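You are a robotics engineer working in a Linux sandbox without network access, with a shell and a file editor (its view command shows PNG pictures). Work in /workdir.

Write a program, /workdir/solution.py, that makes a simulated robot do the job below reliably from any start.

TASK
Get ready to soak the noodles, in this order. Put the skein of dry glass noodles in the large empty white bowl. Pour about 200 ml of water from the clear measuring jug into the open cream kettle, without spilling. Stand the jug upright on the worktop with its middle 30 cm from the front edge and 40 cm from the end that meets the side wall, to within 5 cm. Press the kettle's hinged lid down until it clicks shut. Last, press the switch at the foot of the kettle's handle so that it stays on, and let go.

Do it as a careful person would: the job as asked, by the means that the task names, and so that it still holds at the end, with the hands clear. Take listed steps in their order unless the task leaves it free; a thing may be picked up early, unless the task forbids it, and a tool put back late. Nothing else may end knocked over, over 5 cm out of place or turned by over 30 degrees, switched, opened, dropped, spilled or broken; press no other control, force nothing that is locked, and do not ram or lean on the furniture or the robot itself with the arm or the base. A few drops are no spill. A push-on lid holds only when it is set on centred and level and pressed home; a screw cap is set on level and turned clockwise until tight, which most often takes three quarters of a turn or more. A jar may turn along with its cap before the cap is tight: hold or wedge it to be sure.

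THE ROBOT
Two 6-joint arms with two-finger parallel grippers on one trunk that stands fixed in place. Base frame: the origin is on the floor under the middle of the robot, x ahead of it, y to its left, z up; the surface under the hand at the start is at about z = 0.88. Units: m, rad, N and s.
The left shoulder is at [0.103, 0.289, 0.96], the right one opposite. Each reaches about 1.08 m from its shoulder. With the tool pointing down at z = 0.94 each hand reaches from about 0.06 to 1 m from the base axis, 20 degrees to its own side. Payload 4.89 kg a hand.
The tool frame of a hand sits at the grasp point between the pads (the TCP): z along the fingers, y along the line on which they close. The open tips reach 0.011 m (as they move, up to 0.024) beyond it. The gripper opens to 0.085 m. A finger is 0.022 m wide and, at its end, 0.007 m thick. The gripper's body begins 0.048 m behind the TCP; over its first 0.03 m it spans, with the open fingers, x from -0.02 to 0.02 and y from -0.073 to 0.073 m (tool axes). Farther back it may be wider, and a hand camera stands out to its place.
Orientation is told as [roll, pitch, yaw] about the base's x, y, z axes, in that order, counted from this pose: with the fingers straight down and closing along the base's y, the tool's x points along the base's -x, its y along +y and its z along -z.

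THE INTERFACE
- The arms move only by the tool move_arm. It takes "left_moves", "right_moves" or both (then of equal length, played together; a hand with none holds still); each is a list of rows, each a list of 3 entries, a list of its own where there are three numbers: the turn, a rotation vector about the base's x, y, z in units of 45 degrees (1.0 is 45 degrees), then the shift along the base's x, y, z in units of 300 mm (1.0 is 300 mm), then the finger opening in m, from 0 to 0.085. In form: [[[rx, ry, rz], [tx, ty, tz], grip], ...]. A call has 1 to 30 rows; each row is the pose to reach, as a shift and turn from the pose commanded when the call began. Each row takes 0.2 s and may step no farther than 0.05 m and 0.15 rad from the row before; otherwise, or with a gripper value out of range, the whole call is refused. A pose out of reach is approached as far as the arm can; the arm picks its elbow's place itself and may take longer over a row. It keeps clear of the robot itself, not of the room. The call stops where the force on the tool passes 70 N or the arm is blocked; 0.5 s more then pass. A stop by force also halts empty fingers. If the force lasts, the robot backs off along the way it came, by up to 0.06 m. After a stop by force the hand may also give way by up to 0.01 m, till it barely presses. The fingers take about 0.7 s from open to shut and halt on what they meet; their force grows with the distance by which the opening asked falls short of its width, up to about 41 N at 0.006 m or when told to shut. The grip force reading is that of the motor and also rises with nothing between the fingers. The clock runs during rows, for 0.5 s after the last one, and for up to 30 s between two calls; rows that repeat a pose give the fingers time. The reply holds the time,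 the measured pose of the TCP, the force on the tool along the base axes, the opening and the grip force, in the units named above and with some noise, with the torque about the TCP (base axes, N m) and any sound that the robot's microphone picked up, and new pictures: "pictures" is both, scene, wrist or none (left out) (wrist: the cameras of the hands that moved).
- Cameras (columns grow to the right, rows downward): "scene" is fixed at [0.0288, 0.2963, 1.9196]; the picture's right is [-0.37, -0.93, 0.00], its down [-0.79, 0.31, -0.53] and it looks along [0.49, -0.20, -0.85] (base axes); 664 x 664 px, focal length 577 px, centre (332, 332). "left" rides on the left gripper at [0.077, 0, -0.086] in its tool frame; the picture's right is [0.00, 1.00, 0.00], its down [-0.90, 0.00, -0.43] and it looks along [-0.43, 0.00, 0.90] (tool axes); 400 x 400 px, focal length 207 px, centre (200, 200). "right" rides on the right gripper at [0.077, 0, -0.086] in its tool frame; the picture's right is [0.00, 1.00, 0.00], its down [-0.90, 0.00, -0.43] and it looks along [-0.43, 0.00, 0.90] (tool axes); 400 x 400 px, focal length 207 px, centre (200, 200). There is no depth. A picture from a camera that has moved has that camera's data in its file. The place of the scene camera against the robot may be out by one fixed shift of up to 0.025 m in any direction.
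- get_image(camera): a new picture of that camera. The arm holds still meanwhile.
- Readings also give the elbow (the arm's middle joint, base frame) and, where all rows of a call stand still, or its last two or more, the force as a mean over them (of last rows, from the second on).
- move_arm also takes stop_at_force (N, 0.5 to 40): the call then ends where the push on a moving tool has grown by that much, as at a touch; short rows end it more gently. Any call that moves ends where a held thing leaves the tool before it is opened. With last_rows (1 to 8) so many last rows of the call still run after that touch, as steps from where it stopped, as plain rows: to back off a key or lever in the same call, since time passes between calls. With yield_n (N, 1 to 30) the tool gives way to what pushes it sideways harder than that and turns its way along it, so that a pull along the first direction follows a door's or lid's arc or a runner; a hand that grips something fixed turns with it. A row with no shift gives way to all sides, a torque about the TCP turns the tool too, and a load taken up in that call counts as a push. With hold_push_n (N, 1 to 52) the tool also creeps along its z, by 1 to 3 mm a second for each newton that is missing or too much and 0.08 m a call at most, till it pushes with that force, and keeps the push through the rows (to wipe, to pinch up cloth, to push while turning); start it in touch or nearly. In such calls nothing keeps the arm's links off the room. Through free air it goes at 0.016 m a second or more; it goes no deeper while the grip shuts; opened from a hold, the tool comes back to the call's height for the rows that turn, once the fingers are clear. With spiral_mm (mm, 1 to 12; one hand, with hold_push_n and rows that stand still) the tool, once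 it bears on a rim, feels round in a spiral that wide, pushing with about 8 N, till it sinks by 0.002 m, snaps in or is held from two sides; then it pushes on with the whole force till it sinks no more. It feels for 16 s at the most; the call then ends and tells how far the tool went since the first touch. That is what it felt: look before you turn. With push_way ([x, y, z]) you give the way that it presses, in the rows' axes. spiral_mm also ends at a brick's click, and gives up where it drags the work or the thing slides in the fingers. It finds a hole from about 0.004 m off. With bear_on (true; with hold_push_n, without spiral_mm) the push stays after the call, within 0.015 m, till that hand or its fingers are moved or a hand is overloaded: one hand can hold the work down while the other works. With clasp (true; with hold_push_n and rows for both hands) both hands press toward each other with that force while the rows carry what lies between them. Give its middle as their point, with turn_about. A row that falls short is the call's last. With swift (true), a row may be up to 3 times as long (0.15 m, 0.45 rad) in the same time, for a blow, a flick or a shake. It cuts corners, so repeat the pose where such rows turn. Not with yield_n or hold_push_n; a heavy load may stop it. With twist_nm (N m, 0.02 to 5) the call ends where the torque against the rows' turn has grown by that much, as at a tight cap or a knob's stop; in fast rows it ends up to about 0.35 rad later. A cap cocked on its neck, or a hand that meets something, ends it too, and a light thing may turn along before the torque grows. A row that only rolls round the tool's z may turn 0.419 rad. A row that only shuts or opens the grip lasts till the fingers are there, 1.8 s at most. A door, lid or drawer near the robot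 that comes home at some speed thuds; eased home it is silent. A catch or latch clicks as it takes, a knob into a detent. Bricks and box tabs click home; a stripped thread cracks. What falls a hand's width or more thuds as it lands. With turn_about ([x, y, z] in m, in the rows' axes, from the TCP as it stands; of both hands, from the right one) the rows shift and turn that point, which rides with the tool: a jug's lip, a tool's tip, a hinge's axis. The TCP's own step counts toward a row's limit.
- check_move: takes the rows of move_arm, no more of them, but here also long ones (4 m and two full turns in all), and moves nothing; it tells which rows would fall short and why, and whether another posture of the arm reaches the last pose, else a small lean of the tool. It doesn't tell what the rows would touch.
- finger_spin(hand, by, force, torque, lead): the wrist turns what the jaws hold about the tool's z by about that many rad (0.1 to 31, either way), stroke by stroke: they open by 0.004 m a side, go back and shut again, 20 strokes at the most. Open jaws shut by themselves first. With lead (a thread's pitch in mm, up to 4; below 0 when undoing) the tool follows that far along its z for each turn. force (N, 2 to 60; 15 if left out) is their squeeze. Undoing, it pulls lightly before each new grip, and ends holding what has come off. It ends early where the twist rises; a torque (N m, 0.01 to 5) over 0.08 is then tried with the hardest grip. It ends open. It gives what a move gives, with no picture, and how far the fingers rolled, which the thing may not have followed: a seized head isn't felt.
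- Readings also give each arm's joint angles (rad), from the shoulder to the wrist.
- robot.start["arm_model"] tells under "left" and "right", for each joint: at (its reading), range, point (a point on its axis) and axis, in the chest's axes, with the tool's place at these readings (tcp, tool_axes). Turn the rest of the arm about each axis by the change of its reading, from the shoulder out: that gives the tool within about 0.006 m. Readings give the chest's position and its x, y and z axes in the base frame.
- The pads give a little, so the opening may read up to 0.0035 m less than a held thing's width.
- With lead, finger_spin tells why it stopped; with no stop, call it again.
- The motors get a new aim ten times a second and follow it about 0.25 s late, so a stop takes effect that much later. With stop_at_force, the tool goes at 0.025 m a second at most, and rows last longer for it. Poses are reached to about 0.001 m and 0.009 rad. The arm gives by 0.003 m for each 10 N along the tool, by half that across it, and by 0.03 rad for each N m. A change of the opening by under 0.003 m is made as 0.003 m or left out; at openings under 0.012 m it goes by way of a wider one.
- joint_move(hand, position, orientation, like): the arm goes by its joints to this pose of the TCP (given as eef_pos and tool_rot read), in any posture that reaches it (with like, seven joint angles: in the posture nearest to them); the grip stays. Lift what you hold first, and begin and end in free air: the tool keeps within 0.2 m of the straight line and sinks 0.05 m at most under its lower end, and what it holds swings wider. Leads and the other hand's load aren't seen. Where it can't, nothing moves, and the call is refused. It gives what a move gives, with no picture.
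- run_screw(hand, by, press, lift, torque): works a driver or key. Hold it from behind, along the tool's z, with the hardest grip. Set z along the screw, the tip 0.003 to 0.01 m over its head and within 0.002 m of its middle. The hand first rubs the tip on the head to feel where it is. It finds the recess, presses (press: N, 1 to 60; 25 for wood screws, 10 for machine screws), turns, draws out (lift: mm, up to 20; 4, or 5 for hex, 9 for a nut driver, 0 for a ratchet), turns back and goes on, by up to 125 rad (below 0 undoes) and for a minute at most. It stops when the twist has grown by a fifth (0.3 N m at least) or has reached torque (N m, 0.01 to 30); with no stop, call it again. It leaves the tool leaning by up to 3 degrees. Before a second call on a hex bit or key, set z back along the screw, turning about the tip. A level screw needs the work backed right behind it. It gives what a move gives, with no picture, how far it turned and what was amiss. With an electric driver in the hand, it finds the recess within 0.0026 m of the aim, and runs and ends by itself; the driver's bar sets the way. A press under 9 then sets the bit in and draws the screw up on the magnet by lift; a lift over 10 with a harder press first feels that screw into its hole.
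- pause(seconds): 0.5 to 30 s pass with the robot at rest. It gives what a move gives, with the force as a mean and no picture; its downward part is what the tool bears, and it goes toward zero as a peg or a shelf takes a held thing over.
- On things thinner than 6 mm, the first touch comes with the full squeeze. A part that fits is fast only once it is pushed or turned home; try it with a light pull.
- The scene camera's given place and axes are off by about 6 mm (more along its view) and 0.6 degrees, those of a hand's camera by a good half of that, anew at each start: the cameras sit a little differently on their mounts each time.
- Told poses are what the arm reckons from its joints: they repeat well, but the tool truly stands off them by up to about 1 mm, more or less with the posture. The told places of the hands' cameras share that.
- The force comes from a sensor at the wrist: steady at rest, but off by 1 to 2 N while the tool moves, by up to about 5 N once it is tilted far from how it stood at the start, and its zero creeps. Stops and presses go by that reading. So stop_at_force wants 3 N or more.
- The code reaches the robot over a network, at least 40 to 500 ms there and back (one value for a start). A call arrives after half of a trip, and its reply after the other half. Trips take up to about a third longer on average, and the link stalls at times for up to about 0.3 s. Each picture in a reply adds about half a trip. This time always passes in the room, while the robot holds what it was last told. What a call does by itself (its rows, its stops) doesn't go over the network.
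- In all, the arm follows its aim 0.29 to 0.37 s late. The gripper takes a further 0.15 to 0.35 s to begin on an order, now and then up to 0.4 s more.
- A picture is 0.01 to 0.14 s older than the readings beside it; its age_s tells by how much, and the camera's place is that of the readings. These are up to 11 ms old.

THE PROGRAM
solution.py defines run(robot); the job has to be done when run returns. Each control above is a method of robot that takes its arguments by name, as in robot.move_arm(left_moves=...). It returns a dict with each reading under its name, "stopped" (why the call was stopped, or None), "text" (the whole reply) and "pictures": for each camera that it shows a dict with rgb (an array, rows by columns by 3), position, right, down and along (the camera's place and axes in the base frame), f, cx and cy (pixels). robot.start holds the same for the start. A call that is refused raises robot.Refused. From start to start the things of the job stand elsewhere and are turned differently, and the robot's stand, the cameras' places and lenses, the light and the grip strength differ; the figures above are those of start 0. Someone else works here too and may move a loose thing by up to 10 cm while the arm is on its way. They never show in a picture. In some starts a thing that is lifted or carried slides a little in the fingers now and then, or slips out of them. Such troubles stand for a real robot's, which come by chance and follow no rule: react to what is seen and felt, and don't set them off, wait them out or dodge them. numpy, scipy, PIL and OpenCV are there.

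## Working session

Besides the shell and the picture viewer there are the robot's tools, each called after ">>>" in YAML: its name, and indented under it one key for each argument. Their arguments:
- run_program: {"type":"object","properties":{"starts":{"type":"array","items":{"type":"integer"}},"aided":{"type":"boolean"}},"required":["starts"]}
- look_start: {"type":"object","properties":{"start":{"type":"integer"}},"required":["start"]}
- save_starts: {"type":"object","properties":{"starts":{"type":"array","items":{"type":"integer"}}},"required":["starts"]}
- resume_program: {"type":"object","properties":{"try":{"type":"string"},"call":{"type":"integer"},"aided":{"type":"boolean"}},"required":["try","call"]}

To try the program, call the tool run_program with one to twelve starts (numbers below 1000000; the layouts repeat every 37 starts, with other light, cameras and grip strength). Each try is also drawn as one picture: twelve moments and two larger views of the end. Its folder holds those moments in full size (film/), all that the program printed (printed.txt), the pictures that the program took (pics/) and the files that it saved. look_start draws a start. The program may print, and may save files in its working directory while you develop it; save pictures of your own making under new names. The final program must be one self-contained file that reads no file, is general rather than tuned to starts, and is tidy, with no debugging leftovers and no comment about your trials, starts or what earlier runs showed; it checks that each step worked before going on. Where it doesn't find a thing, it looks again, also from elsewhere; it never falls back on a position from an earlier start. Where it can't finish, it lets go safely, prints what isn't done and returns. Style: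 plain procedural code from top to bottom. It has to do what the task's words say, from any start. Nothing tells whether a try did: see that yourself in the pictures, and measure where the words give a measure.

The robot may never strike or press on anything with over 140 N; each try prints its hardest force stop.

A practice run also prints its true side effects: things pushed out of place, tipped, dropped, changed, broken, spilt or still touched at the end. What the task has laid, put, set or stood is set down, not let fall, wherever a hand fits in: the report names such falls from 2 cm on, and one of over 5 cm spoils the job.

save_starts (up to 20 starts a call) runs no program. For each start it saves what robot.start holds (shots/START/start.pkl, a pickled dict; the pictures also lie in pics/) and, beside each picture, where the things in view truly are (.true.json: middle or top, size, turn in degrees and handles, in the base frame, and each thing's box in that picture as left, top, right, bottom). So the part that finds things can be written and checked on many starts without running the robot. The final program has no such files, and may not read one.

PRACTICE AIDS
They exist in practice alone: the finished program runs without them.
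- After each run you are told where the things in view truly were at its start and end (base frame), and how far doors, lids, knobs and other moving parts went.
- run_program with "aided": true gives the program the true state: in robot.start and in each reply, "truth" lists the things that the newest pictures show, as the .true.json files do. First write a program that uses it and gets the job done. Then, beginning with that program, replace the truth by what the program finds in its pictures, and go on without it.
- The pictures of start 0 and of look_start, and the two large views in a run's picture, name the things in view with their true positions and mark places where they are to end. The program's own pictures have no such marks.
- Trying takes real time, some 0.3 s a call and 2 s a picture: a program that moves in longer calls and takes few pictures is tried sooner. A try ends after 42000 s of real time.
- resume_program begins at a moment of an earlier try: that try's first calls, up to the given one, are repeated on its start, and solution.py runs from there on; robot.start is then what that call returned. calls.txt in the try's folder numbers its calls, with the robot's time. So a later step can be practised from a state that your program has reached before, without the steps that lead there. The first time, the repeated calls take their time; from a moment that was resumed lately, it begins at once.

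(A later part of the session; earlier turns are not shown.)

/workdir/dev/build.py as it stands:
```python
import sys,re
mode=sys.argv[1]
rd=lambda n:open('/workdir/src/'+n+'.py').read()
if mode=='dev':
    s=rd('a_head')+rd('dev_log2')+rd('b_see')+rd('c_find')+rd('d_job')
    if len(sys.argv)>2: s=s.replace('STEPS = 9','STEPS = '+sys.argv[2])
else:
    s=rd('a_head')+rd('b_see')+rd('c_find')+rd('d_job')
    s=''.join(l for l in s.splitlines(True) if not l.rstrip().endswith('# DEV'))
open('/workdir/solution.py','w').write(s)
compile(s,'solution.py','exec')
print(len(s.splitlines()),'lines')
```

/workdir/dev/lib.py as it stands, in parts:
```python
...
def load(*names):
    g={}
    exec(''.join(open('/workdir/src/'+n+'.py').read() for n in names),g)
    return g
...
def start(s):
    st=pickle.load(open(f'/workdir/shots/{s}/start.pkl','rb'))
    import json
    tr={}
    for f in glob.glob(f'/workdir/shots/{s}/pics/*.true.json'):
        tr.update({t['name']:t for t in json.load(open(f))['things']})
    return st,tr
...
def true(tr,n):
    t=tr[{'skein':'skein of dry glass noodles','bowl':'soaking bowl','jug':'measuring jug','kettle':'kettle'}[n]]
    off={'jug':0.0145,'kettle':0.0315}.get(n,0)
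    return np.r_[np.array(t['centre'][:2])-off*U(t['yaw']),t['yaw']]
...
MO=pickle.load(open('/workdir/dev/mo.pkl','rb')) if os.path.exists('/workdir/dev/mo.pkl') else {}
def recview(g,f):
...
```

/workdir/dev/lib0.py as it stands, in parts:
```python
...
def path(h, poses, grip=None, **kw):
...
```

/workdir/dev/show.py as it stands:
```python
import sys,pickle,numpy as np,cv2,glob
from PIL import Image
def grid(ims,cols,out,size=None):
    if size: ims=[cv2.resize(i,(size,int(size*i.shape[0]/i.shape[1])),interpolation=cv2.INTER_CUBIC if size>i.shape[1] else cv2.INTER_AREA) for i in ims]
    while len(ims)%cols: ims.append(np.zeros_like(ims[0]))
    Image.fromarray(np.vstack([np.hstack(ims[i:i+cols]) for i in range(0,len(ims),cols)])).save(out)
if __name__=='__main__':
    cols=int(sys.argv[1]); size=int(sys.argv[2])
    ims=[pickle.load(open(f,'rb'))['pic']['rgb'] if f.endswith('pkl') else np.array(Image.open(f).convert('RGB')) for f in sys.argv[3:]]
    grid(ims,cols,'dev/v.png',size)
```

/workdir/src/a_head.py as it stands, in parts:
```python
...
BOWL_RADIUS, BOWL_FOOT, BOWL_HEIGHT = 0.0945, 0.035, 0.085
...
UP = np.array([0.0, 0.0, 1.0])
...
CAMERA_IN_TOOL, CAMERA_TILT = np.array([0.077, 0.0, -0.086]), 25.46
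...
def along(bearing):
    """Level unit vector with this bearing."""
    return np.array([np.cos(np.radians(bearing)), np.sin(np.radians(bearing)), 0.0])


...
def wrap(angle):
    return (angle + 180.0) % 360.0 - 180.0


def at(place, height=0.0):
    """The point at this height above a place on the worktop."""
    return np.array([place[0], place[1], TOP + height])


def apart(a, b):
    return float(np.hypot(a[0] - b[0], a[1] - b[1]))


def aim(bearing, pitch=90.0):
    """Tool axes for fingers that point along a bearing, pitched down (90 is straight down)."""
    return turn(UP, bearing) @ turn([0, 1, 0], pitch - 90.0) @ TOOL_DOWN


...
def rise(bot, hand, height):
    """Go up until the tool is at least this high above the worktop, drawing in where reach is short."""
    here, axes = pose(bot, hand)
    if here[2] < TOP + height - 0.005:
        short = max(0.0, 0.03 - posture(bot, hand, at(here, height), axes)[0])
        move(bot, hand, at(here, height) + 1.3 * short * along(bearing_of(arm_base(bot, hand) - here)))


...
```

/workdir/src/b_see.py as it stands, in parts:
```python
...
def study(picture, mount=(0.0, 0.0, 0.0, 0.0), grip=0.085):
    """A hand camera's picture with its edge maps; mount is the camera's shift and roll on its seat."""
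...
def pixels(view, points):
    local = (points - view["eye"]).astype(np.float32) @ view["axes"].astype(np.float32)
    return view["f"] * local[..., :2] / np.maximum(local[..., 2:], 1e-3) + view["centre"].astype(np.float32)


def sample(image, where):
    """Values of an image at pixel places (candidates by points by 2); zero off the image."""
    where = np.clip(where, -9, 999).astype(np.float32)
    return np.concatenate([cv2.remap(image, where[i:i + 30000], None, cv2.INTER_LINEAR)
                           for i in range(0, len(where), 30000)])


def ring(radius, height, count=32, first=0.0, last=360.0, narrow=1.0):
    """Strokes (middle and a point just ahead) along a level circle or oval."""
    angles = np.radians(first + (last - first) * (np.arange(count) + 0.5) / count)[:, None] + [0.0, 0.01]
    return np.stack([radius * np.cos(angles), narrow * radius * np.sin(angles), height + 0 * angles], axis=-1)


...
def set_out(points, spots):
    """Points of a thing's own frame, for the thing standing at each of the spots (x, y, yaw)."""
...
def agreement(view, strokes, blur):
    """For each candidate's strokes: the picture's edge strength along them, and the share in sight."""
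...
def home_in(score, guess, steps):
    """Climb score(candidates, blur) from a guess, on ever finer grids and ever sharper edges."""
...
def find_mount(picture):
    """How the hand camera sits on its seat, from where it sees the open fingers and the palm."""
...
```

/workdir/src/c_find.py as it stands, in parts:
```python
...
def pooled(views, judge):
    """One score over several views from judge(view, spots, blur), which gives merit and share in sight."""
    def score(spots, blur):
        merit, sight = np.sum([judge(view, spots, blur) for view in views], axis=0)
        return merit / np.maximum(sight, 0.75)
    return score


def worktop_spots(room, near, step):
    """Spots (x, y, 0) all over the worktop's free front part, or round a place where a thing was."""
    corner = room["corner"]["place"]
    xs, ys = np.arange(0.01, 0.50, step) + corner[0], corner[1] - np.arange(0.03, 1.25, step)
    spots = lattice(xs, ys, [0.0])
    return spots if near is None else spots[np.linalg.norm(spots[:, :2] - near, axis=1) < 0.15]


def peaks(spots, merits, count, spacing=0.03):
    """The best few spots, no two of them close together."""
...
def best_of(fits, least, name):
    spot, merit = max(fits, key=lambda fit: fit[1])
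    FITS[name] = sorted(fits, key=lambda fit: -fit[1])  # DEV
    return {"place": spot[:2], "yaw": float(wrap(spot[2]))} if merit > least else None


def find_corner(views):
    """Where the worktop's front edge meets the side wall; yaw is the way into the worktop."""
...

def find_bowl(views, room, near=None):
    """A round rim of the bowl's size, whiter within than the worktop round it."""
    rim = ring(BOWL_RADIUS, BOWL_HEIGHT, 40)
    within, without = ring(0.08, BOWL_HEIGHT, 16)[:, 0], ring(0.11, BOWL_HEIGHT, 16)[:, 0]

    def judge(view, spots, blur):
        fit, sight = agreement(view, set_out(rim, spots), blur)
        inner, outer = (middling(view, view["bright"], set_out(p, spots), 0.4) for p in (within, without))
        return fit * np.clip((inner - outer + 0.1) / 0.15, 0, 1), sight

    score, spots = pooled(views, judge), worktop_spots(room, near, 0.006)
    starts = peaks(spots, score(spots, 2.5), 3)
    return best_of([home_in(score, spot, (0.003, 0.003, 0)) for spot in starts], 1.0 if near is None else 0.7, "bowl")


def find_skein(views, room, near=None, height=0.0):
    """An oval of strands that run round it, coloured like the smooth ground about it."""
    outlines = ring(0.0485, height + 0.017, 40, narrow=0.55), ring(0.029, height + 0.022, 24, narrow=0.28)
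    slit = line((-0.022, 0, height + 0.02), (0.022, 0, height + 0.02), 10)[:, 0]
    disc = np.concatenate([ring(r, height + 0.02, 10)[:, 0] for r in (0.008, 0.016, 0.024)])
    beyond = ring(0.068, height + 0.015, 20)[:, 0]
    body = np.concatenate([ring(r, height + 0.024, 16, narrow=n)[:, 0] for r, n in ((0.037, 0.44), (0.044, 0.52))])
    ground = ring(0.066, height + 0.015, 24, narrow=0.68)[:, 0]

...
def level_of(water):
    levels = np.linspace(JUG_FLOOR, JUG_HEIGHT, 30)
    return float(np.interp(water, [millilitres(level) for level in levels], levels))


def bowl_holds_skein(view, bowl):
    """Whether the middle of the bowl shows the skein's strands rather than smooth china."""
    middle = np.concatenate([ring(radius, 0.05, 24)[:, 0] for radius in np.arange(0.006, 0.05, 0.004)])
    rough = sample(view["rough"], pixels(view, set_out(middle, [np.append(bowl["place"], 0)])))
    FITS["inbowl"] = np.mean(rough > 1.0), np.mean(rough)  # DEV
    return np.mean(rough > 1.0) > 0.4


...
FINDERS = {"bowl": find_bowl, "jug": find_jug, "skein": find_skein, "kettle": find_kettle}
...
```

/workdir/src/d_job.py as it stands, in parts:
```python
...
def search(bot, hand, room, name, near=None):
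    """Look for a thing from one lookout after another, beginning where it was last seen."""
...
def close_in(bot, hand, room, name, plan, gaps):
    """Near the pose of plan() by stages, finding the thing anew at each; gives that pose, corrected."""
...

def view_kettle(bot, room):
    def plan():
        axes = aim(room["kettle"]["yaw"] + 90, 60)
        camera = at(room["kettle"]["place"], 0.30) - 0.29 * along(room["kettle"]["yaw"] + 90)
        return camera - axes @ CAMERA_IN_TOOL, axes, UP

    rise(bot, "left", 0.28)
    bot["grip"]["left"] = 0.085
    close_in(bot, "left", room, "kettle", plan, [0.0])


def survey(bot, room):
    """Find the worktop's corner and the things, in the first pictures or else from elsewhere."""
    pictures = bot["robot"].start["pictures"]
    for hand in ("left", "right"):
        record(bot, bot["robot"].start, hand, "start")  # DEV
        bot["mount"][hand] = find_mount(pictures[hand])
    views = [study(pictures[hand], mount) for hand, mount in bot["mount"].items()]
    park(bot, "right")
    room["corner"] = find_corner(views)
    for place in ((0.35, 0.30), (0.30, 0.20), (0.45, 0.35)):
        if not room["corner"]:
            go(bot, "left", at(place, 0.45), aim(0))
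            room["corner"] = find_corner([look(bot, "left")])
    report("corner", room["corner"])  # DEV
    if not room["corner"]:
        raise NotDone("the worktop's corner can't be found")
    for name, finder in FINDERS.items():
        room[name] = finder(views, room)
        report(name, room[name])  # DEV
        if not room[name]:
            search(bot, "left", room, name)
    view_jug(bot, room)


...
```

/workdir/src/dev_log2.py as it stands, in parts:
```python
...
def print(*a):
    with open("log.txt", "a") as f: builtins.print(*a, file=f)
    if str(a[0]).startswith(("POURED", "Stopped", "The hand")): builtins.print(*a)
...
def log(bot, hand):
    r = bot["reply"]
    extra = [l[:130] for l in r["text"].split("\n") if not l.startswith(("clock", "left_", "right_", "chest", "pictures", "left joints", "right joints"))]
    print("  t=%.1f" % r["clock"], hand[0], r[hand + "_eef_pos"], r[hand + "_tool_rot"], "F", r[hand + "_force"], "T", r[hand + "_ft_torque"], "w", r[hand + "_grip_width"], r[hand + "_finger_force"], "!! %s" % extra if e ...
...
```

```bash
cd /workdir && for s in 9 26; do grep -E "^(SEE|STEP|POUR|plan|in bowl|lamp|Stopped| pic)|out of reach" runs/014_start$s/log.txt | cut -c1-150 | head -50; done; ls runs/014_start9
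```

```text
STEP finding the things
 pic v01_start {'skein o': ([0.403, 0.218, 0.895], -16.0, 0), 'soaking': ([0.473, -0.333, 0.922], -83.0, 0), 'measuri': ([0.486, 0.036, 0.952], -90.0,
 pic v02_start {'skein o': ([0.403, 0.218, 0.895], -16.0, 0), 'soaking': ([0.473, -0.333, 0.922], -83.0, 0), 'measuri': ([0.486, 0.036, 0.952], -90.0,
SEE corner [0.254 0.599] yaw -0  merit [2.24, 1.47, 1.25]
SEE bowl [ 0.472 -0.334] yaw 0 err [-1. -1.] 0  merit [1.86, 0.5, 0.4]
SEE jug [0.487 0.051] yaw -89 err [1. 1.] 1  merit [0.99, 0.84, 0.3, 0.15]
SEE skein [0.405 0.215] yaw 165 err [ 2. -3.] 1  merit [1.6, 1.6, 1.37, 1.27]
SEE kettle [0.922 0.345] yaw -71 err [ 8. -1.] -1  merit [1.8, 0.35]
 pic v03_close_jug000 {'skein o': ([0.403, 0.218, 0.895], -16.0, 0), 'soaking': ([0.473, -0.333, 0.922], -83.0, 0), 'measuri': ([0.486, 0.036, 0.952],
SEE jug [0.487 0.05 ] yaw -89 err [ 1. -1.] 1  merit [1.82, 1.08, 0.24, 0.2]
STEP skein into the bowl
plan_pick right 0.024 [ 0.  0. -1.]
 pic v04_close_skein190 {'skein o': ([0.403, 0.218, 0.895], -16.0, 0), 'soaking': ([0.473, -0.333, 0.922], -83.0, 0), 'measuri': ([0.486, 0.036, 0.952
SEE skein [0.403 0.217] yaw 165 err [ 0. -1.] 1  merit [1.51, 1.51, 1.51, 1.38]
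 pic v05_close_skein095 {'skein o': ([0.403, 0.218, 0.895], -16.0, 0), 'soaking': ([0.473, -0.333, 0.922], -83.0, 0), 'measuri': ([0.486, 0.036, 0.952
SEE skein [0.404 0.218] yaw 165 err [ 1. -0.] 1  merit [1.58, 1.58, 1.11, 0.73]
plan_drop right 0.012 [ 0.  0. -1.]
 pic v06_close_bowl160 {'skein o': ([0.473, -0.334, 1.076], -1.0, 0), 'soaking': ([0.473, -0.333, 0.922], -83.0, 0), 'measuri': ([0.486, 0.036, 0.952]
SEE bowl [ 0.473 -0.334] yaw 0 err [-0. -1.] 0  merit [1.9, 0.53, 0.34]
 pic v07_close_bowl090 {'skein o': ([0.472, -0.333, 1.005], -1.0, 0), 'soaking': ([0.473, -0.333, 0.922], -83.0, 0), 'measuri': ([0.486, 0.036, 0.952]
SEE bowl NONE  merit [0.51, 0.33, 0.26]
 pic v08_search_bowl {'skein o': ([0.503, -0.334, 1.17], 0.0, 1), 'soaking': ([0.473, -0.333, 0.922], -83.0, 0), 'measuri': ([0.486, 0.036, 0.952], -9
SEE bowl [ 0.472 -0.335] yaw 0 err [-1. -2.] 0  merit [2.14, 0.53, 0.38]
plan_drop right 0.012 [ 0.  0. -1.]
 pic v09_close_bowl160 {'skein o': ([0.472, -0.335, 1.075], -1.0, 0), 'soaking': ([0.473, -0.333, 0.922], -83.0, 0), 'measuri': ([0.486, 0.036, 0.952]
SEE bowl [ 0.473 -0.334] yaw 0 err [-0. -1.] 0  merit [1.97, 0.45, 0.36]
 pic v10_close_bowl090 {'skein o': ([0.472, -0.333, 1.007], -1.0, 0), 'soaking': ([0.473, -0.333, 0.922], -83.0, 0), 'measuri': ([0.486, 0.036, 0.952]
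SEE bowl NONE  merit [0.57, 0.34, 0.19]
 pic v11_search_bowl {'skein o': ([0.503, -0.334, 1.17], 0.0, 0), 'soaking': ([0.473, -0.333, 0.922], -83.0, 0), 'measuri': ([0.486, 0.036, 0.952], -9
SEE bowl [ 0.472 -0.335] yaw 0 err [-1. -2.] 0  merit [2.12, 0.51, 0.46]
plan_drop right 0.012 [ 0.  0. -1.]
 pic v12_close_bowl160 {'skein o': ([0.472, -0.334, 1.075], -1.0, 1), 'soaking': ([0.473, -0.333, 0.922], -83.0, 0), 'measuri': ([0.486, 0.036, 0.952]
SEE bowl [ 0.473 -0.334] yaw 0 err [-0. -1.] 0  merit [1.91, 0.54, 0.39]
 pic v13_close_bowl090 {'skein o': ([0.472, -0.334, 1.006], -1.0, 0), 'soaking': ([0.473, -0.333, 0.922], -83.0, 0), 'measuri': ([0.486, 0.036, 0.952]
SEE bowl NONE  merit [0.49, 0.37, 0.25]
 pic v14_search_bowl {'skein o': ([0.503, -0.334, 1.17], 0.0, 1), 'soaking': ([0.473, -0.333, 0.922], -83.0, 0), 'measuri': ([0.486, 0.036, 0.952], -9
SEE bowl [ 0.472 -0.335] yaw 0 err [-1. -2.] 0  merit [1.95, 0.53, 0.43]
plan_drop right 0.012 [ 0.  0. -1.]
 pic v15_close_bowl160 {'skein o': ([0.472, -0.335, 1.075], -1.0, 0), 'soaking': ([0.473, -0.333, 0.922], -83.0, 0), 'measuri': ([0.486, 0.036, 0.952]
SEE bowl [ 0.473 -0.334] yaw 0 err [-0. -1.] 0  merit [1.92, 0.57, 0.36]
 pic v16_close_bowl090 {'skein o': ([0.472, -0.334, 1.006], -1.0, 0), 'soaking': ([0.473, -0.333, 0.922], -83.0, 0), 'measuri': ([0.486, 0.036, 0.952]
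SEE bowl NONE  merit [0.48, 0.38, 0.35]
 pic v17_search_bowl {'skein o': ([0.503, -0.333, 1.17], -1.0, 0), 'soaking': ([0.473, -0.333, 0.922], -83.0, 0), 'measuri': ([0.486, 0.036, 0.952], -
SEE bowl [ 0.472 -0.335] yaw 0 err [-1. -2.] 0  merit [2.05, 0.54, 0.43]
plan_drop right 0.012 [ 0.  0. -1.]
 pic v18_close_bowl160 {'skein o': ([0.472, -0.334, 1.076], -1.0, 0), 'soaking': ([0.473, -0.333, 0.922], -83.0, 0), 'measuri': ([0.486, 0.036, 0.952]
SEE bowl [ 0.473 -0.334] yaw 0 err [-0. -1.] 0  merit [2.01, 0.44, 0.4]
 pic v19_close_bowl090 {'skein o': ([0.472, -0.334, 1.006], -1.0, 0), 'soaking': ([0.473, -0.333, 0.922], -83.0, 0), 'measuri': ([0.486, 0.036, 0.952]
SEE bowl NONE  merit [0.56, 0.39, 0.24]
 pic v20_search_bowl {'skein o': ([0.503, -0.334, 1.17], 0.0, 0), 'soaking': ([0.473, -0.333, 0.922], -83.0, 0), 'measuri': ([0.486, 0.036, 0.952], -9
STEP finding the things
 pic v01_start {'skein o': ([0.35, 0.284, 0.895], 74.0, 0), 'soaking': ([0.529, -0.286, 0.922], 154.0, 0), 'measuri': ([0.521, 0.152, 0.952], -127.0, 
 pic v02_start {'skein o': ([0.35, 0.284, 0.895], 74.0, 0), 'soaking': ([0.529, -0.286, 0.922], 154.0, 0), 'measuri': ([0.521, 0.152, 0.952], -127.0, 
SEE corner [0.302 0.603] yaw -0  merit [1.99, 1.27, 1.0]
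SEE bowl [ 0.526 -0.287] yaw 0 err [-3. -1.] 0  merit [1.79, 0.41, 0.37]
SEE jug [0.531 0.165] yaw -61 err [2. 1.] 66  merit [0.91, 1.02, 0.25, 0.2]
SEE skein [0.35  0.283] yaw 76 err [ 0. -1.] 2  merit [1.42, 1.14, 1.08, 1.05]
SEE kettle [0.971 0.351] yaw -70 err [6. 4.] -0  merit [1.64, 0.35]
 pic v03_close_jug000 {'skein o': ([0.35, 0.284, 0.895], 74.0, 0), 'soaking': ([0.529, -0.286, 0.922], 154.0, 0), 'measuri': ([0.521, 0.152, 0.952], -
SEE jug [0.529 0.164] yaw -126 err [-0.  1.] 1  merit [1.84, 1.06, 0.24, 0.21]
 pic v04_close_jug000 {'skein o': ([0.35, 0.284, 0.895], 74.0, 0), 'soaking': ([0.529, -0.286, 0.922], 154.0, 0), 'measuri': ([0.521, 0.152, 0.952], -
SEE jug [0.529 0.164] yaw -127 err [-1.  1.] -0  merit [1.84, 1.08, 0.25, 0.22]
STEP skein into the bowl
plan_pick right 0.025 [ 0.  0. -1.]
 pic v05_close_skein190 {'skein o': ([0.35, 0.284, 0.895], 74.0, 0), 'soaking': ([0.529, -0.286, 0.922], 154.0, 0), 'measuri': ([0.521, 0.152, 0.952],
SEE skein [0.35  0.285] yaw 74 err [0. 1.] 0  merit [1.72, 1.67, 1.12, 0.74]
 pic v06_close_skein095 {'skein o': ([0.35, 0.284, 0.895], 74.0, 0), 'soaking': ([0.529, -0.286, 0.922], 154.0, 0), 'measuri': ([0.521, 0.152, 0.952],
SEE skein [0.35  0.284] yaw 76 err [-0. -0.] 2  merit [1.64, 1.49, 1.26, 0.93]
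plan_drop right 0.012 [ 0.  0. -1.]
 pic v07_close_bowl160 {'skein o': ([0.526, -0.287, 1.076], -1.0, 1), 'soaking': ([0.529, -0.286, 0.922], 154.0, 0), 'measuri': ([0.521, 0.152, 0.952]
SEE bowl [ 0.528 -0.286] yaw 0 err [-1.  0.] 0  merit [1.96, 0.44, 0.27]
 pic v08_close_bowl090 {'skein o': ([0.529, -0.286, 1.007], -1.0, 1), 'soaking': ([0.529, -0.286, 0.922], 154.0, 0), 'measuri': ([0.521, 0.152, 0.952]
SEE bowl NONE  merit [0.43, 0.39, 0.35]
 pic v09_search_bowl {'skein o': ([0.559, -0.286, 1.17], -5.0, 0), 'soaking': ([0.529, -0.286, 0.922], 154.0, 0), 'measuri': ([0.521, 0.152, 0.952], -
SEE bowl [ 0.528 -0.286] yaw 0 err [-1. -0.] 0  merit [2.2, 0.55, 0.44]
plan_drop right 0.012 [ 0.  0. -1.]
 pic v10_close_bowl160 {'skein o': ([0.528, -0.286, 1.075], -4.0, 0), 'soaking': ([0.529, -0.286, 0.922], 154.0, 0), 'measuri': ([0.521, 0.152, 0.952]
SEE bowl [ 0.528 -0.286] yaw 0 err [-1.  0.] 0  merit [1.95, 0.37, 0.22]
 pic v11_close_bowl090 {'skein o': ([0.528, -0.286, 1.005], -4.0, 0), 'soaking': ([0.529, -0.286, 0.922], 154.0, 0), 'measuri': ([0.521, 0.152, 0.952]
SEE bowl NONE  merit [0.45, 0.38, 0.3]
 pic v12_search_bowl {'skein o': ([0.56, -0.286, 1.17], -5.0, 0), 'soaking': ([0.529, -0.286, 0.922], 154.0, 0), 'measuri': ([0.521, 0.152, 0.952], -1
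SEE bowl [ 0.528 -0.287] yaw 0 err [-1. -1.] 0  merit [2.05, 0.59, 0.55]
plan_drop right 0.012 [ 0.  0. -1.]
 pic v13_close_bowl160 {'skein o': ([0.528, -0.287, 1.075], -4.0, 0), 'soaking': ([0.529, -0.286, 0.922], 154.0, 0), 'measuri': ([0.521, 0.152, 0.952]
SEE bowl [ 0.528 -0.286] yaw 0 err [-1. -0.] 0  merit [2.01, 0.28, 0.23]
 pic v14_close_bowl090 {'skein o': ([0.528, -0.286, 1.005], -4.0, 0), 'soaking': ([0.529, -0.286, 0.922], 154.0, 0), 'measuri': ([0.521, 0.152, 0.952]
SEE bowl NONE  merit [0.37, 0.33, 0.32]
 pic v15_search_bowl {'skein o': ([0.559, -0.286, 1.171], -5.0, 0), 'soaking': ([0.529, -0.286, 0.922], 154.0, 0), 'measuri': ([0.521, 0.152, 0.952], 
SEE bowl [ 0.528 -0.287] yaw 0 err [-1. -1.] 0  merit [2.14, 0.51, 0.41]
plan_drop right 0.012 [ 0.  0. -1.]
 pic v16_close_bowl160 {'skein o': ([0.527, -0.287, 1.075], -4.0, 0), 'soaking': ([0.529, -0.286, 0.922], 154.0, 0), 'measuri': ([0.521, 0.152, 0.952]
SEE bowl [ 0.528 -0.286] yaw 0 err [-1. -0.] 0  merit [2.01, 0.3, 0.28]
 pic v17_close_bowl090 {'skein o': ([0.529, -0.286, 1.005], -4.0, 0), 'soaking': ([0.529, -0.286, 0.922], 154.0, 0), 'measuri': ([0.521, 0.152, 0.952]
SEE bowl NONE  merit [0.38, 0.37, 0.31]
 pic v18_search_bowl {'skein o': ([0.558, -0.286, 1.17], -5.0, 0), 'soaking': ([0.529, -0.286, 0.922], 154.0, 0), 'measuri': ([0.521, 0.152, 0.952], -
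SEE bowl [ 0.528 -0.287] yaw 0 err [-1. -1.] 0  merit [2.16, 0.54, 0.38]
plan_drop right 0.012 [ 0.  0. -1.]
 pic v19_close_bowl160 {'skein o': ([0.528, -0.286, 1.075], -4.0, 0), 'soaking': ([0.529, -0.286, 0.922], 154.0, 0), 'measuri': ([0.521, 0.152, 0.952]
SEE bowl [ 0.528 -0.286] yaw 0 err [-1.  0.] 0  merit [1.94, 0.33, 0.25]
 pic v20_close_bowl090 {'skein o': ([0.528, -0.286, 1.005], -4.0, 0), 'soaking': ([0.529, -0.286, 0.922], 154.0, 0), 'measuri': ([0.521, 0.152, 0.952]
calls.txt
film
film.png
log.txt
pics
printed.txt
solution.py
v01_start.pkl
v01_start.png
v02_start.pkl
v02_start.png
v03_close_jug000.pkl
v03_close_jug000.png
v04_close_skein190.pkl
v04_close_skein190.png
v05_close_skein095.pkl
v05_close_skein095.png
v06_close_bowl160.pkl
v06_close_bowl160.png
v07_close_bowl090.pkl
v07_close_bowl090.png
v08_search_bowl.pkl
v08_search_bowl.png
v09_close_bowl160.pkl
v09_close_bowl160.png
v10_close_bowl090.pkl
v10_close_bowl090.png
v11_search_bowl.pkl
v11_search_bowl.png
v12_close_bowl160.pkl
v12_close_bowl160.png
v13_close_bowl090.pkl
v13_close_bowl090.png
v14_search_bowl.pkl
v14_search_bowl.png
v15_close_bowl160.pkl
v15_close_bowl160.png
v16_close_bowl090.pkl
v16_close_bowl090.png
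v17_search_bowl.pkl
v17_search_bowl.png
v18_close_bowl160.pkl
v18_close_bowl160.png
v19_close_bowl090.pkl
v19_close_bowl090.png
v20_search_bowl.pkl
v20_search_bowl.png
```

```bash
cd /workdir && cat dev/lib.py && python dev/show.py 3 400 runs/014_start9/v06*.png runs/014_start9/v07*.png runs/014_start26/v08*.png $(ls runs/014_start{0,35,29}/v*bowl090.png | head -3); grep -h "SEE bowl" runs/014_start{0,35,29,16}/log.txt
```

```text
import sys,pickle,glob,os,numpy as np,cv2,time
sys.path.insert(0,'/workdir/dev')
from show import grid
def load(*names):
    g={}
    exec(''.join(open('/workdir/src/'+n+'.py').read() for n in names),g)
    return g
STARTS=[s for s in range(37) if s not in (13,20)]
def start(s):
    st=pickle.load(open(f'/workdir/shots/{s}/start.pkl','rb'))
    import json
    tr={}
    for f in glob.glob(f'/workdir/shots/{s}/pics/*.true.json'):
        tr.update({t['name']:t for t in json.load(open(f))['things']})
    return st,tr
def rec(f):
    f=f[:-4]
    d=pickle.load(open(f+'.pkl','rb')); d['pic']['rgb']=cv2.imread(f+'.png')[...,::-1].copy(); return d
def U(a): return np.array([np.cos(np.radians(a)),np.sin(np.radians(a))])
def true(tr,n):
    t=tr[{'skein':'skein of dry glass noodles','bowl':'soaking bowl','jug':'measuring jug','kettle':'kettle'}[n]]
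    off={'jug':0.0145,'kettle':0.0315}.get(n,0)
    return np.r_[np.array(t['centre'][:2])-off*U(t['yaw']),t['yaw']]
def draw(g,view,strokes,k=3,box=None,col=(255,0,0),gamma=1.0,im=None):
    if im is None:
        im=cv2.resize((255*(view['rgb']/255.)**gamma).astype(np.uint8),None,fx=k,fy=k,interpolation=cv2.INTER_CUBIC)
    if strokes is not None:
        s=np.asarray(strokes).reshape(-1,2,3)
        for p in g['pixels'](view,s[:,0]):
            if abs(p).max()<2000: cv2.circle(im,(int(round(((p[0]+0.5)*k-0.5)*8)),int(round(((p[1]+0.5)*k-0.5)*8))),8,col,-1,cv2.LINE_AA,3)
    if box is not None: im=im[box[1]*k:box[3]*k,box[0]*k:box[2]*k]
    return im
MO=pickle.load(open('/workdir/dev/mo.pkl','rb')) if os.path.exists('/workdir/dev/mo.pkl') else {}
def recview(g,f):
    import re
    s=int(re.search(r'start(\d+)',f).group(1))
    d=pickle.load(open(f[:-4]+'.pkl','rb'))
    if 'rgb' not in d['pic']: d['pic']['rgb']=cv2.imread(f[:-4]+'.png')[...,::-1].copy()
    cam=d.get('camera','left')
    if (s,cam) not in MO:
        f0=sorted(glob.glob(os.path.dirname(f)+'/v0[12]_start.png'))[0 if cam=='left' else 1]
        MO[s,cam]=g['find_mount'](rec(f0)['pic'])
    tr=d['truth']
    if isinstance(tr,dict) and 'things' in tr: tr=tr['things']
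    if isinstance(tr,list): tr={x['name']:x for x in tr}
    return g['study'](d['pic'],MO[s,cam],d['read'][cam+'_grip_width']),tr,d
SEE bowl [ 0.334 -0.258] yaw 0 err [0. 0.] 0  merit [2.13, 0.59, 0.41]
SEE bowl [ 0.333 -0.257] yaw 0 err [-1.  1.] 0  merit [2.15, 0.37, 0.36]
SEE bowl [ 0.333 -0.257] yaw 0 err [-1.  1.] 0  merit [1.67, 0.44, 0.29]
SEE bowl [ 0.383 -0.291] yaw 0 err [-2. -1.] 0  merit [2.99, 0.54, 0.43]
SEE bowl [ 0.385 -0.29 ] yaw 0 err [-0.  0.] 0  merit [2.22, 0.44, 0.35]
SEE bowl [ 0.385 -0.29 ] yaw 0 err [ 0. -0.] 0  merit [1.82, 0.54, 0.27]
SEE bowl [ 0.371 -0.03 ] yaw 0 err [-0.  0.] 0  merit [2.42, 0.71, 0.47]
SEE bowl [ 0.371 -0.03 ] yaw 0 err [0. 0.] 0  merit [1.98, 0.48, 0.32]
SEE bowl [ 0.371 -0.03 ] yaw 0 err [-0.  0.] 0  merit [1.11, 0.5, 0.39]
SEE bowl [ 0.437 -0.134] yaw 0 err [-0.  1.] 0  merit [2.06, 0.64, 0.58]
SEE bowl [ 0.436 -0.135] yaw 0 err [-1. -0.] 0  merit [2.0, 0.5, 0.43]
SEE bowl [ 0.437 -0.135] yaw 0 err [-0. -0.] 0  merit [1.3, 0.31, 0.31]
```

View /workdir/dev/v.png

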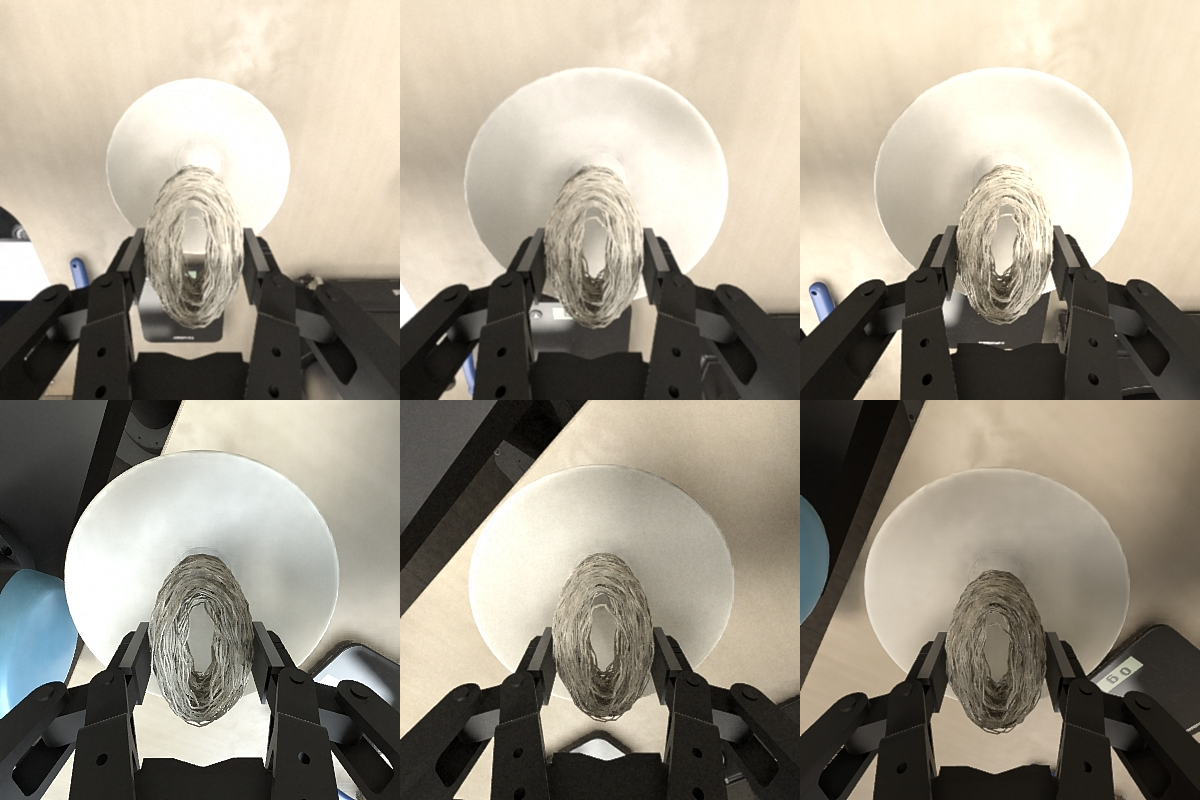

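```bash
cd /workdir/dev && cat > t17.py <<'E'
from lib import *
g=load('a_head','b_see','c_find'); globals().update(g)
ST=sorted(int(s) for s in os.listdir('/workdir/shots'))
def stats(view,tr,corner):
    t=true(tr,'bowl'); t[2]=0
    rim=ring(BOWL_RADIUS,BOWL_HEIGHT,40)
    sc=pooled([view],lambda v,s,b:agreement(v,set_out(rim,s),b))
    def col(sp):
        sp=np.array([sp]); out=[]
        wi,wo=(pixels(view,set_out(ring(r,BOWL_HEIGHT,24)[:,0],sp)) for r in(.083,.107))
        ok=(sample(view['seen'],wi)*sample(view['seen'],wo))[0]>.9
        if ok.sum()<3: return [np.nan]*3
        for k in('bright','cool'): out.append(np.median((sample(view[k],wi)-sample(view[k],wo))[0][ok]))
        out.append(np.median(sample(view['bright'],wi)[0][ok])-np.median(view['bright'][:220]))
        return out
    sp,m=home_in(sc,t,(.002,.002,0)); sight=agreement(view,set_out(rim,sp[None]),1.2)[1][0]
    spots=worktop_spots({'corner':{'place':corner}},None,.006); spots=spots[np.linalg.norm(spots[:,:2]-t[:2],axis=1)>.04]
    f=max([home_in(sc,s,(.003,.003,0)) for s in peaks(spots,sc(spots,2.5),3)],key=lambda f:f[1])
    return [sight,m]+col(sp)+[f[1]]+col(f[0])
R={}
for s in ST:
    st,tr=start(s); k=true(tr,'kettle'); c=np.array([k[0]-.665,k[1]+.253])
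    if (s,'right') not in MO:
        for h in('left','right'): MO[s,h]=find_mount(st['pictures'][h])
    if 'soaking bowl' in tr: R.setdefault('start',[]).append(stats(study(st['pictures']['right'],MO[s,'right']),tr,c))
pickle.dump(MO,open('mo.pkl','wb'))
for f in sorted(glob.glob('../runs/01*/v*bowl*.png')):
    v,tr,d=recview(g,f)
    if 'soaking bowl' not in tr: continue
    t0=pickle.load(open(os.path.dirname(f)+'/v01_start.pkl','rb'))['truth']; k=true(t0,'kettle')
    R.setdefault(f.split('_',2)[-1][:-4],[]).append(stats(v,tr,np.array([k[0]-.665,k[1]+.253])))
np.set_printoptions(precision=2,suppress=True,linewidth=150)
print('sight merit dbright dcool rel | false dbright dcool rel')
for k,v in R.items():
    v=np.array(v); print(k,len(v)); print(np.nanpercentile(v,[0,10,50,90,100],axis=0))
E
time python t17.py
```

```text
sight merit dbright dcool rel | false dbright dcool rel
start 54
[[ 0.66  1.78  0.09  0.01  0.1   0.49 -0.43 -0.01 -1.31]
 [ 0.83  1.98  0.11  0.04  0.12  0.53 -0.35 -0.   -1.2 ]
 [ 1.    2.32  0.17  0.05  0.29  0.61 -0.16  0.01 -0.26]
 [ 1.    2.63  0.32  0.07  0.69  0.68 -0.    0.04  0.26]
 [ 1.    3.09  0.59  0.13  0.78  0.72  0.07  0.08  0.53]]
bowlhigh 2
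[[ 0.79  1.39  0.12  0.04  0.14  0.46 -0.08  0.   -0.4 ]
 [ 0.79  1.44  0.12  0.04  0.15  0.46 -0.07  0.   -0.38]
 [ 0.8   1.64  0.14  0.06  0.23  0.48 -0.05  0.   -0.29]
 [ 0.8   1.84  0.16  0.08  0.31  0.49 -0.03  0.01 -0.2 ]
 [ 0.8   1.89  0.17  0.08  0.32  0.5  -0.02  0.01 -0.18]]
bowllow 2
[[ 0.7   1.45  0.04  0.04 -0.03  0.35 -0.21  0.   -0.21]
 [ 0.7   1.5   0.05  0.04 -0.02  0.36 -0.21  0.   -0.2 ]
 [ 0.71  1.72  0.09  0.05  0.01  0.39 -0.2   0.01 -0.19]
 [ 0.71  1.94  0.14  0.06  0.05  0.41 -0.19  0.01 -0.17]
 [ 0.71  2.    0.15  0.06  0.06  0.42 -0.19  0.01 -0.17]]
inbowl 2
[[ 0.82  1.63  0.07  0.03  0.14  0.36 -0.05 -0.   -0.15]
 [ 0.83  1.68  0.08  0.04  0.15  0.38 -0.04 -0.   -0.11]
 [ 0.84  1.88  0.12  0.06  0.21  0.45 -0.02 -0.    0.05]
 [ 0.85  2.09  0.16  0.07  0.26  0.52 -0.   -0.    0.22]
 [ 0.85  2.14  0.18  0.08  0.28  0.54  0.01  0.    0.26]]
close_bowl160 18
[[ 0.73  1.51  0.08  0.04  0.07  0.37 -0.51 -0.03 -0.39]
 [ 0.8   1.84  0.09  0.04  0.07  0.39 -0.2  -0.02 -0.33]
 [ 0.8   1.98  0.14  0.06  0.13  0.5  -0.04 -0.   -0.25]
 [ 0.81  2.1   0.18  0.09  0.38  0.57  0.35  0.01  0.23]
 [ 0.98  2.22  0.19  0.09  0.48  0.65  1.2   0.12  0.31]]
close_bowl090 18
[[ 0.7   1.1   0.05  0.02 -0.08  0.37 -0.14 -0.03 -0.32]
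 [ 0.72  1.43  0.05  0.03 -0.04  0.39 -0.12 -0.02 -0.26]
 [ 0.75  1.8   0.07  0.05 -0.03  0.42 -0.06 -0.01 -0.18]
 [ 0.75  1.89  0.16  0.07  0.18  0.52  0.07  0.   -0.05]
 [ 0.77  2.    0.29  0.07  0.31  0.57  0.28  0.    0.13]]
skein_is_in_bowl 8
[[ 0.75  1.76  0.08  0.04  0.12  0.34 -0.44 -0.01 -0.45]
 [ 0.8   1.86  0.08  0.04  0.24  0.35 -0.2  -0.01 -0.16]
 [ 0.85  2.15  0.13  0.05  0.34  0.44 -0.04 -0.    0.13]
 [ 0.9   2.29  0.16  0.06  0.39  0.5   0.35  0.06  0.26]
 [ 1.    2.32  0.18  0.06  0.46  0.54  0.69  0.1   0.31]]
search_bowl 10
[[ 1.    1.95  0.09  0.07  0.08  0.5  -1.02  0.03 -1.29]
 [ 1.    2.04  0.1   0.07  0.1   0.51 -1.    0.03 -1.29]
 [ 1.    2.14  0.14  0.08  0.14  0.62 -0.98  0.03 -1.26]
 [ 1.    2.2   0.15  0.11  0.14  0.69  0.13  0.09  0.1 ]
 [ 1.    2.2   0.15  0.11  0.14  0.7   0.15  0.09  0.11]]
real	0m19.344s
user	0m19.213s
sys	0m0.922s
```

```bash
cd /workdir && python - <<'E'
p='src/c_find.py'; s=open(p).read()
old=s[s.index('def find_bowl'):s.index('def find_skein')]
new='''def find_bowl(views, room, near=None):
    """A round rim of the bowl's size, whiter within than the worktop round it."""
    rim = ring(BOWL_RADIUS, BOWL_HEIGHT, 40)
    within, without = (ring(BOWL_RADIUS + out, BOWL_HEIGHT, 16)[:, 0] for out in (-0.012, 0.012))

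    def judge(view, spots, blur):
        fit, sight = agreement(view, set_out(rim, spots), blur)
        inner, outer = (pixels(view, set_out(points, spots)) for points in (within, without))
        white, seen = view["bright"] + 2 * view["cool"], sample(view["seen"], inner) * sample(view["seen"], outer)
        whiter = np.clip(sample(white, inner) - sample(white, outer), -0.2, 0.2)
        return fit * np.clip(0.6 + 8 * (whiter * seen).sum(axis=1) / (seen.sum(axis=1) + 1), 0, 1), sight

    score, spots = pooled(views, judge), worktop_spots(room, near, 0.006)
    fits = [home_in(score, spot, (0.003, 0.003, 0)) for spot in peaks(spots, score(spots, 2.5), 3)]
    return best_of(fits, 1.0 if near is None else 0.75, "bowl")


'''
s=s.replace(old,new); open(p,'w').write(s)
E
cd dev && cat > t18.py <<'E'
# all finders on the start pictures of all saved starts
from lib import *
from multiprocessing import Pool
g=load('a_head','b_see','c_find'); globals().update(g)
cv2.setNumThreads(1)
ST=sorted(int(s) for s in os.listdir('/workdir/shots'))
def one(s):
    st,tr=start(s); k=true(tr,'kettle'); c=np.array([k[0]-.665,k[1]+.253])
    views=[study(st['pictures'][h],MO[s,h]) for h in('left','right')]
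    room={'level':level_of(260)}; room['corner']=find_corner(views); out={}
    out['corner']=(None if not room['corner'] else 1000*apart(room['corner']['place'],c),0,[f[1] for f in g['FITS']['corner']])
    room['corner']=room['corner'] or {'place':c,'yaw':0}
    for n,f in FINDERS.items():
        r=f(views,room); t=true(tr,n); m=2 if n=='skein' else 1
        fits=g['FITS'][n][(n=='jug' and r is not None):]
        tm=max([f[1] for f in fits if apart(f[0],t)<.02] or [0]); fm=max([f[1] for f in fits if apart(f[0],t)>=.02] or [0])
        out[n]=(None if not r else 1000*apart(r['place'],t),0 if n=='bowl' or not r else wrap(m*(r['yaw']-t[2]))/m,[tm,fm])
    return s,out
if __name__=='__main__':
    R=Pool(os.cpu_count()).map(one,ST)
    for n in('corner','bowl','jug','skein','kettle'):
        e=[o[n][0] for s,o in R if o[n][0] is not None]
        print(n,'err med %.1f max %.1f'%(np.median(e),max(e)),'true merit',np.percentile([o[n][2][0] for s,o in R],[0,10,50]).round(2),'false',np.percentile([o[n][2][1] for s,o in R],[50,90,100]).round(2))
        print('   bad',[(s,None if o[n][0] is None else round(o[n][0]),round(o[n][1]),np.round(o[n][2][:2],2).tolist()) for s,o in R if o[n][0] is None or o[n][0]>15 or abs(o[n][1])>12])
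E
nproc; time python t18.py
cat > t19.py <<'E'
from lib import *
g=load('a_head','b_see','c_find'); globals().update(g)
R={}
for f in sorted(glob.glob('../runs/01*/v*bowl*.png')):
    v,tr,d=recview(g,f)
    if 'soaking bowl' not in tr: continue
    t0=pickle.load(open(os.path.dirname(f)+'/v01_start.pkl','rb'))['truth']; k=true(t0,'kettle'); t=true(tr,'bowl')
    r=find_bowl([v],{'corner':{'place':np.array([k[0]-.665,k[1]+.253])}},t[:2]+[.01,.01]); F=g['FITS']['bowl']
    bowl_holds_skein(v,{'place':t[:2]})
    R.setdefault(f.split('_',2)[-1][:-4],[]).append([1000*apart(F[0][0],t),F[0][1],F[1][1],*g['FITS']['inbowl']])
np.set_printoptions(precision=2,suppress=True,linewidth=150)
for k,v in R.items(): print(k,len(v),np.min(v,0),np.max(v,0))
E
python t19.py
```

```text
2
corner err med 3.1 max 7.7 true merit [1.43 1.72 2.  ] false [1.21 1.41 1.59]
   bad []
bowl err med 1.9 max 6.2 true merit [1.59 1.78 2.12] false [0.5  0.74 0.9 ]
   bad []
jug err med 2.0 max 8.0 true merit [0.69 0.77 0.93] false [0.38 0.46 0.63]
   bad [(3, 3, -23, [0.69, 0.25]), (7, 3, 141, [0.72, 0.46]), (16, 2, -119, [0.85, 0.2]), (18, 3, -122, [0.85, 0.35]), (26, 2, 66, [1.02, 0.25]), (32, 1, -119, [0.84, 0.4]), (33, 2, -73, [0.91, 0.4]), (39, 7, -82, [0.79, 0.25]), (40, 2, -18, [0.83, 0.63]), (55, 2, -126, [1.1, 0.37])]
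skein err med 2.3 max 6.9 true merit [0.   1.31 1.55] false [0.87 1.06 1.19]
   bad [(12, None, 0, [0.0, 0.7]), (35, None, 0, [0.0, 1.03]), (49, None, 0, [1.12, 1.03])]
kettle err med 4.4 max 10.4 true merit [1.   1.22 1.61] false [0.32 0.4  0.61]
   bad [(5, 10, 94, [1.14, 0.61])]
bowlhigh 2 [0.85 1.39 0.28 0.67 1.84] [2.15 1.89 0.4  0.84 2.21]
bowllow 2 [0.7  1.45 0.25 0.82 2.14] [1.49 1.99 0.28 0.87 2.53]
inbowl 2 [0.98 1.63 0.26 0.9  2.06] [1.56 2.13 0.28 0.94 2.66]
close_bowl160 18 [0.19 1.5  0.23 0.65 1.6 ] [1.36 2.22 0.55 0.94 2.73]
close_bowl090 18 [0.1  1.1  0.25 0.83 2.21] [1.35 1.99 0.44 0.92 2.63]
skein_is_in_bowl 8 [0.06 1.77 0.19 0.84 2.17] [1.76 2.33 0.37 0.99 2.64]
search_bowl 10 [1.22 1.95 0.26 0.09 0.41] [1.89 2.2  0.31 0.39 0.96]
real	1m3.253s
user	1m53.959s
sys	0m8.085s
```

```bash
cd /workdir && python - <<'E'
p='src/c_find.py'; s=open(p).read()
s=s.replace('1.0 if near is None else 0.75, "bowl"','1.15 if near is None else 0.75, "bowl"')
s=s.replace('return np.mean(rough > 1.0) > 0.4','return np.mean(rough > 1.0) > 0.55')
open(p,'w').write(s)
p='src/d_job.py'; s=open(p).read()
old=s[s.index('def view_kettle'):s.index('def survey')]
new='''def view_kettle(bot, room):
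    """Find the kettle from the front, with the arm a little off the wall."""
    heading = room["corner"]["yaw"] + 20
    axes = aim(heading, 60)
    back = -0.29 * along(heading) - axes @ CAMERA_IN_TOOL
    rise(bot, "left", 0.28)
    bot["grip"]["left"] = 0.085
    close_in(bot, "left", room, "kettle", lambda: (at(room["kettle"]["place"], 0.30) + back, axes, UP), [0.0])


'''
s=s.replace(old,new); open(p,'w').write(s)
E
python dev/build.py dev; cat > dev/sum.sh <<'E'
#!/bin/bash
# short summary of run logs
for d in "$@"; do echo "== $d"; grep -E "^(SEE|POUR|in bowl|lamp|Stopped|The hand)|out of reach|thud|blocked" $d/log.txt | python3 -c "
import sys,re
out=[]
for l in sys.stdin:
    l=l.strip()
    m=re.match(r'SEE (\w+) .*err \[ *(-?\d+)\. +(-?\d+)\.\] (-?\d+) +merit \[([-\d.]+)',l)
    if m:
        n,x,y,a,me=m.groups(); ml=re.search(r'ml (\d+)',l)
        big=max(abs(int(x)),abs(int(y)))>3 or abs(int(a))>4
        out.append(n[0]+(ml.group(1)+':' if ml else '')+me+('(%s,%s,%s)'%(x,y,a) if big else ''))
    elif l.startswith('SEE corner') or l.startswith('in bowl True'): pass
    else: out.append('<'+(l if not l.startswith('t=') else l[:8]+l[l.find('!!'):])[:110]+'>')
print(' '.join(out))"; done
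E
chmod +x dev/sum.sh; dev/sum.sh runs/014_start{0,35,29,16}
```

```text
1202 lines
== runs/014_start0
b2.13 j1.28 s1.79 k1.89 j1.51(-4,1,1) s1.86 s1.65 b2.15 b1.67 k1.82 j1.52(-4,1,1) j1.31 j1.59 l294:2.01 l296:1.61 <POUR water 294 keep 94 first 60.2 last 71.7 extra 0.0> k1.89 j1.73 l90:2.07 <POURED 204 of 294> k1.74 k1.74 <lamp True 0.7115917 click>
== runs/014_start35
b2.99 j1.19 <SEE skein NONE  merit [1.03, 0.99, 0.78, 0.71]> s1.81 k1.65 j1.97 s1.91 s1.65 b2.22 b1.82 k1.73 j1.93 j1.01 j1.63 l300:1.88 l302:1.65 <POUR water 300 keep 100 first 60.0 last 71.3 extra 0.0> k1.83 j1.8 l98:1.99 <POURED 201 of 300> k1.77 k1.77 <lamp True 0.95343876 click>
== runs/014_start29
b2.42 j1.16 s1.69 k1.96 j1.47 s1.76 s1.5(0,5,-2) b1.98 b1.11 k1.73 j1.44 j1.7 j1.59 l290:1.7 l288:1.51 <POUR water 290 keep 90 first 60.5 last 72.0 extra 0.0> k1.73 j1.67 l95:1.83 <POURED 195 of 290> k1.72 k1.74 <lamp True 0.77503586 click>
== runs/014_start16
b2.06 j0.9(-1,1,-119) s1.56 k1.62 j1.62 j1.58 s1.41 s1.34 b2.0 b1.3 k1.7 j1.56 j1.28 j1.58 l281:1.55 l280:1.49 <POUR water 281 keep 81 first 60.8 last 72.7 extra 0.0> k1.8 j1.71 l83:1.63 <POURED 198 of 281> k1.71 k1.65 <lamp True 0.8316765 click>
```

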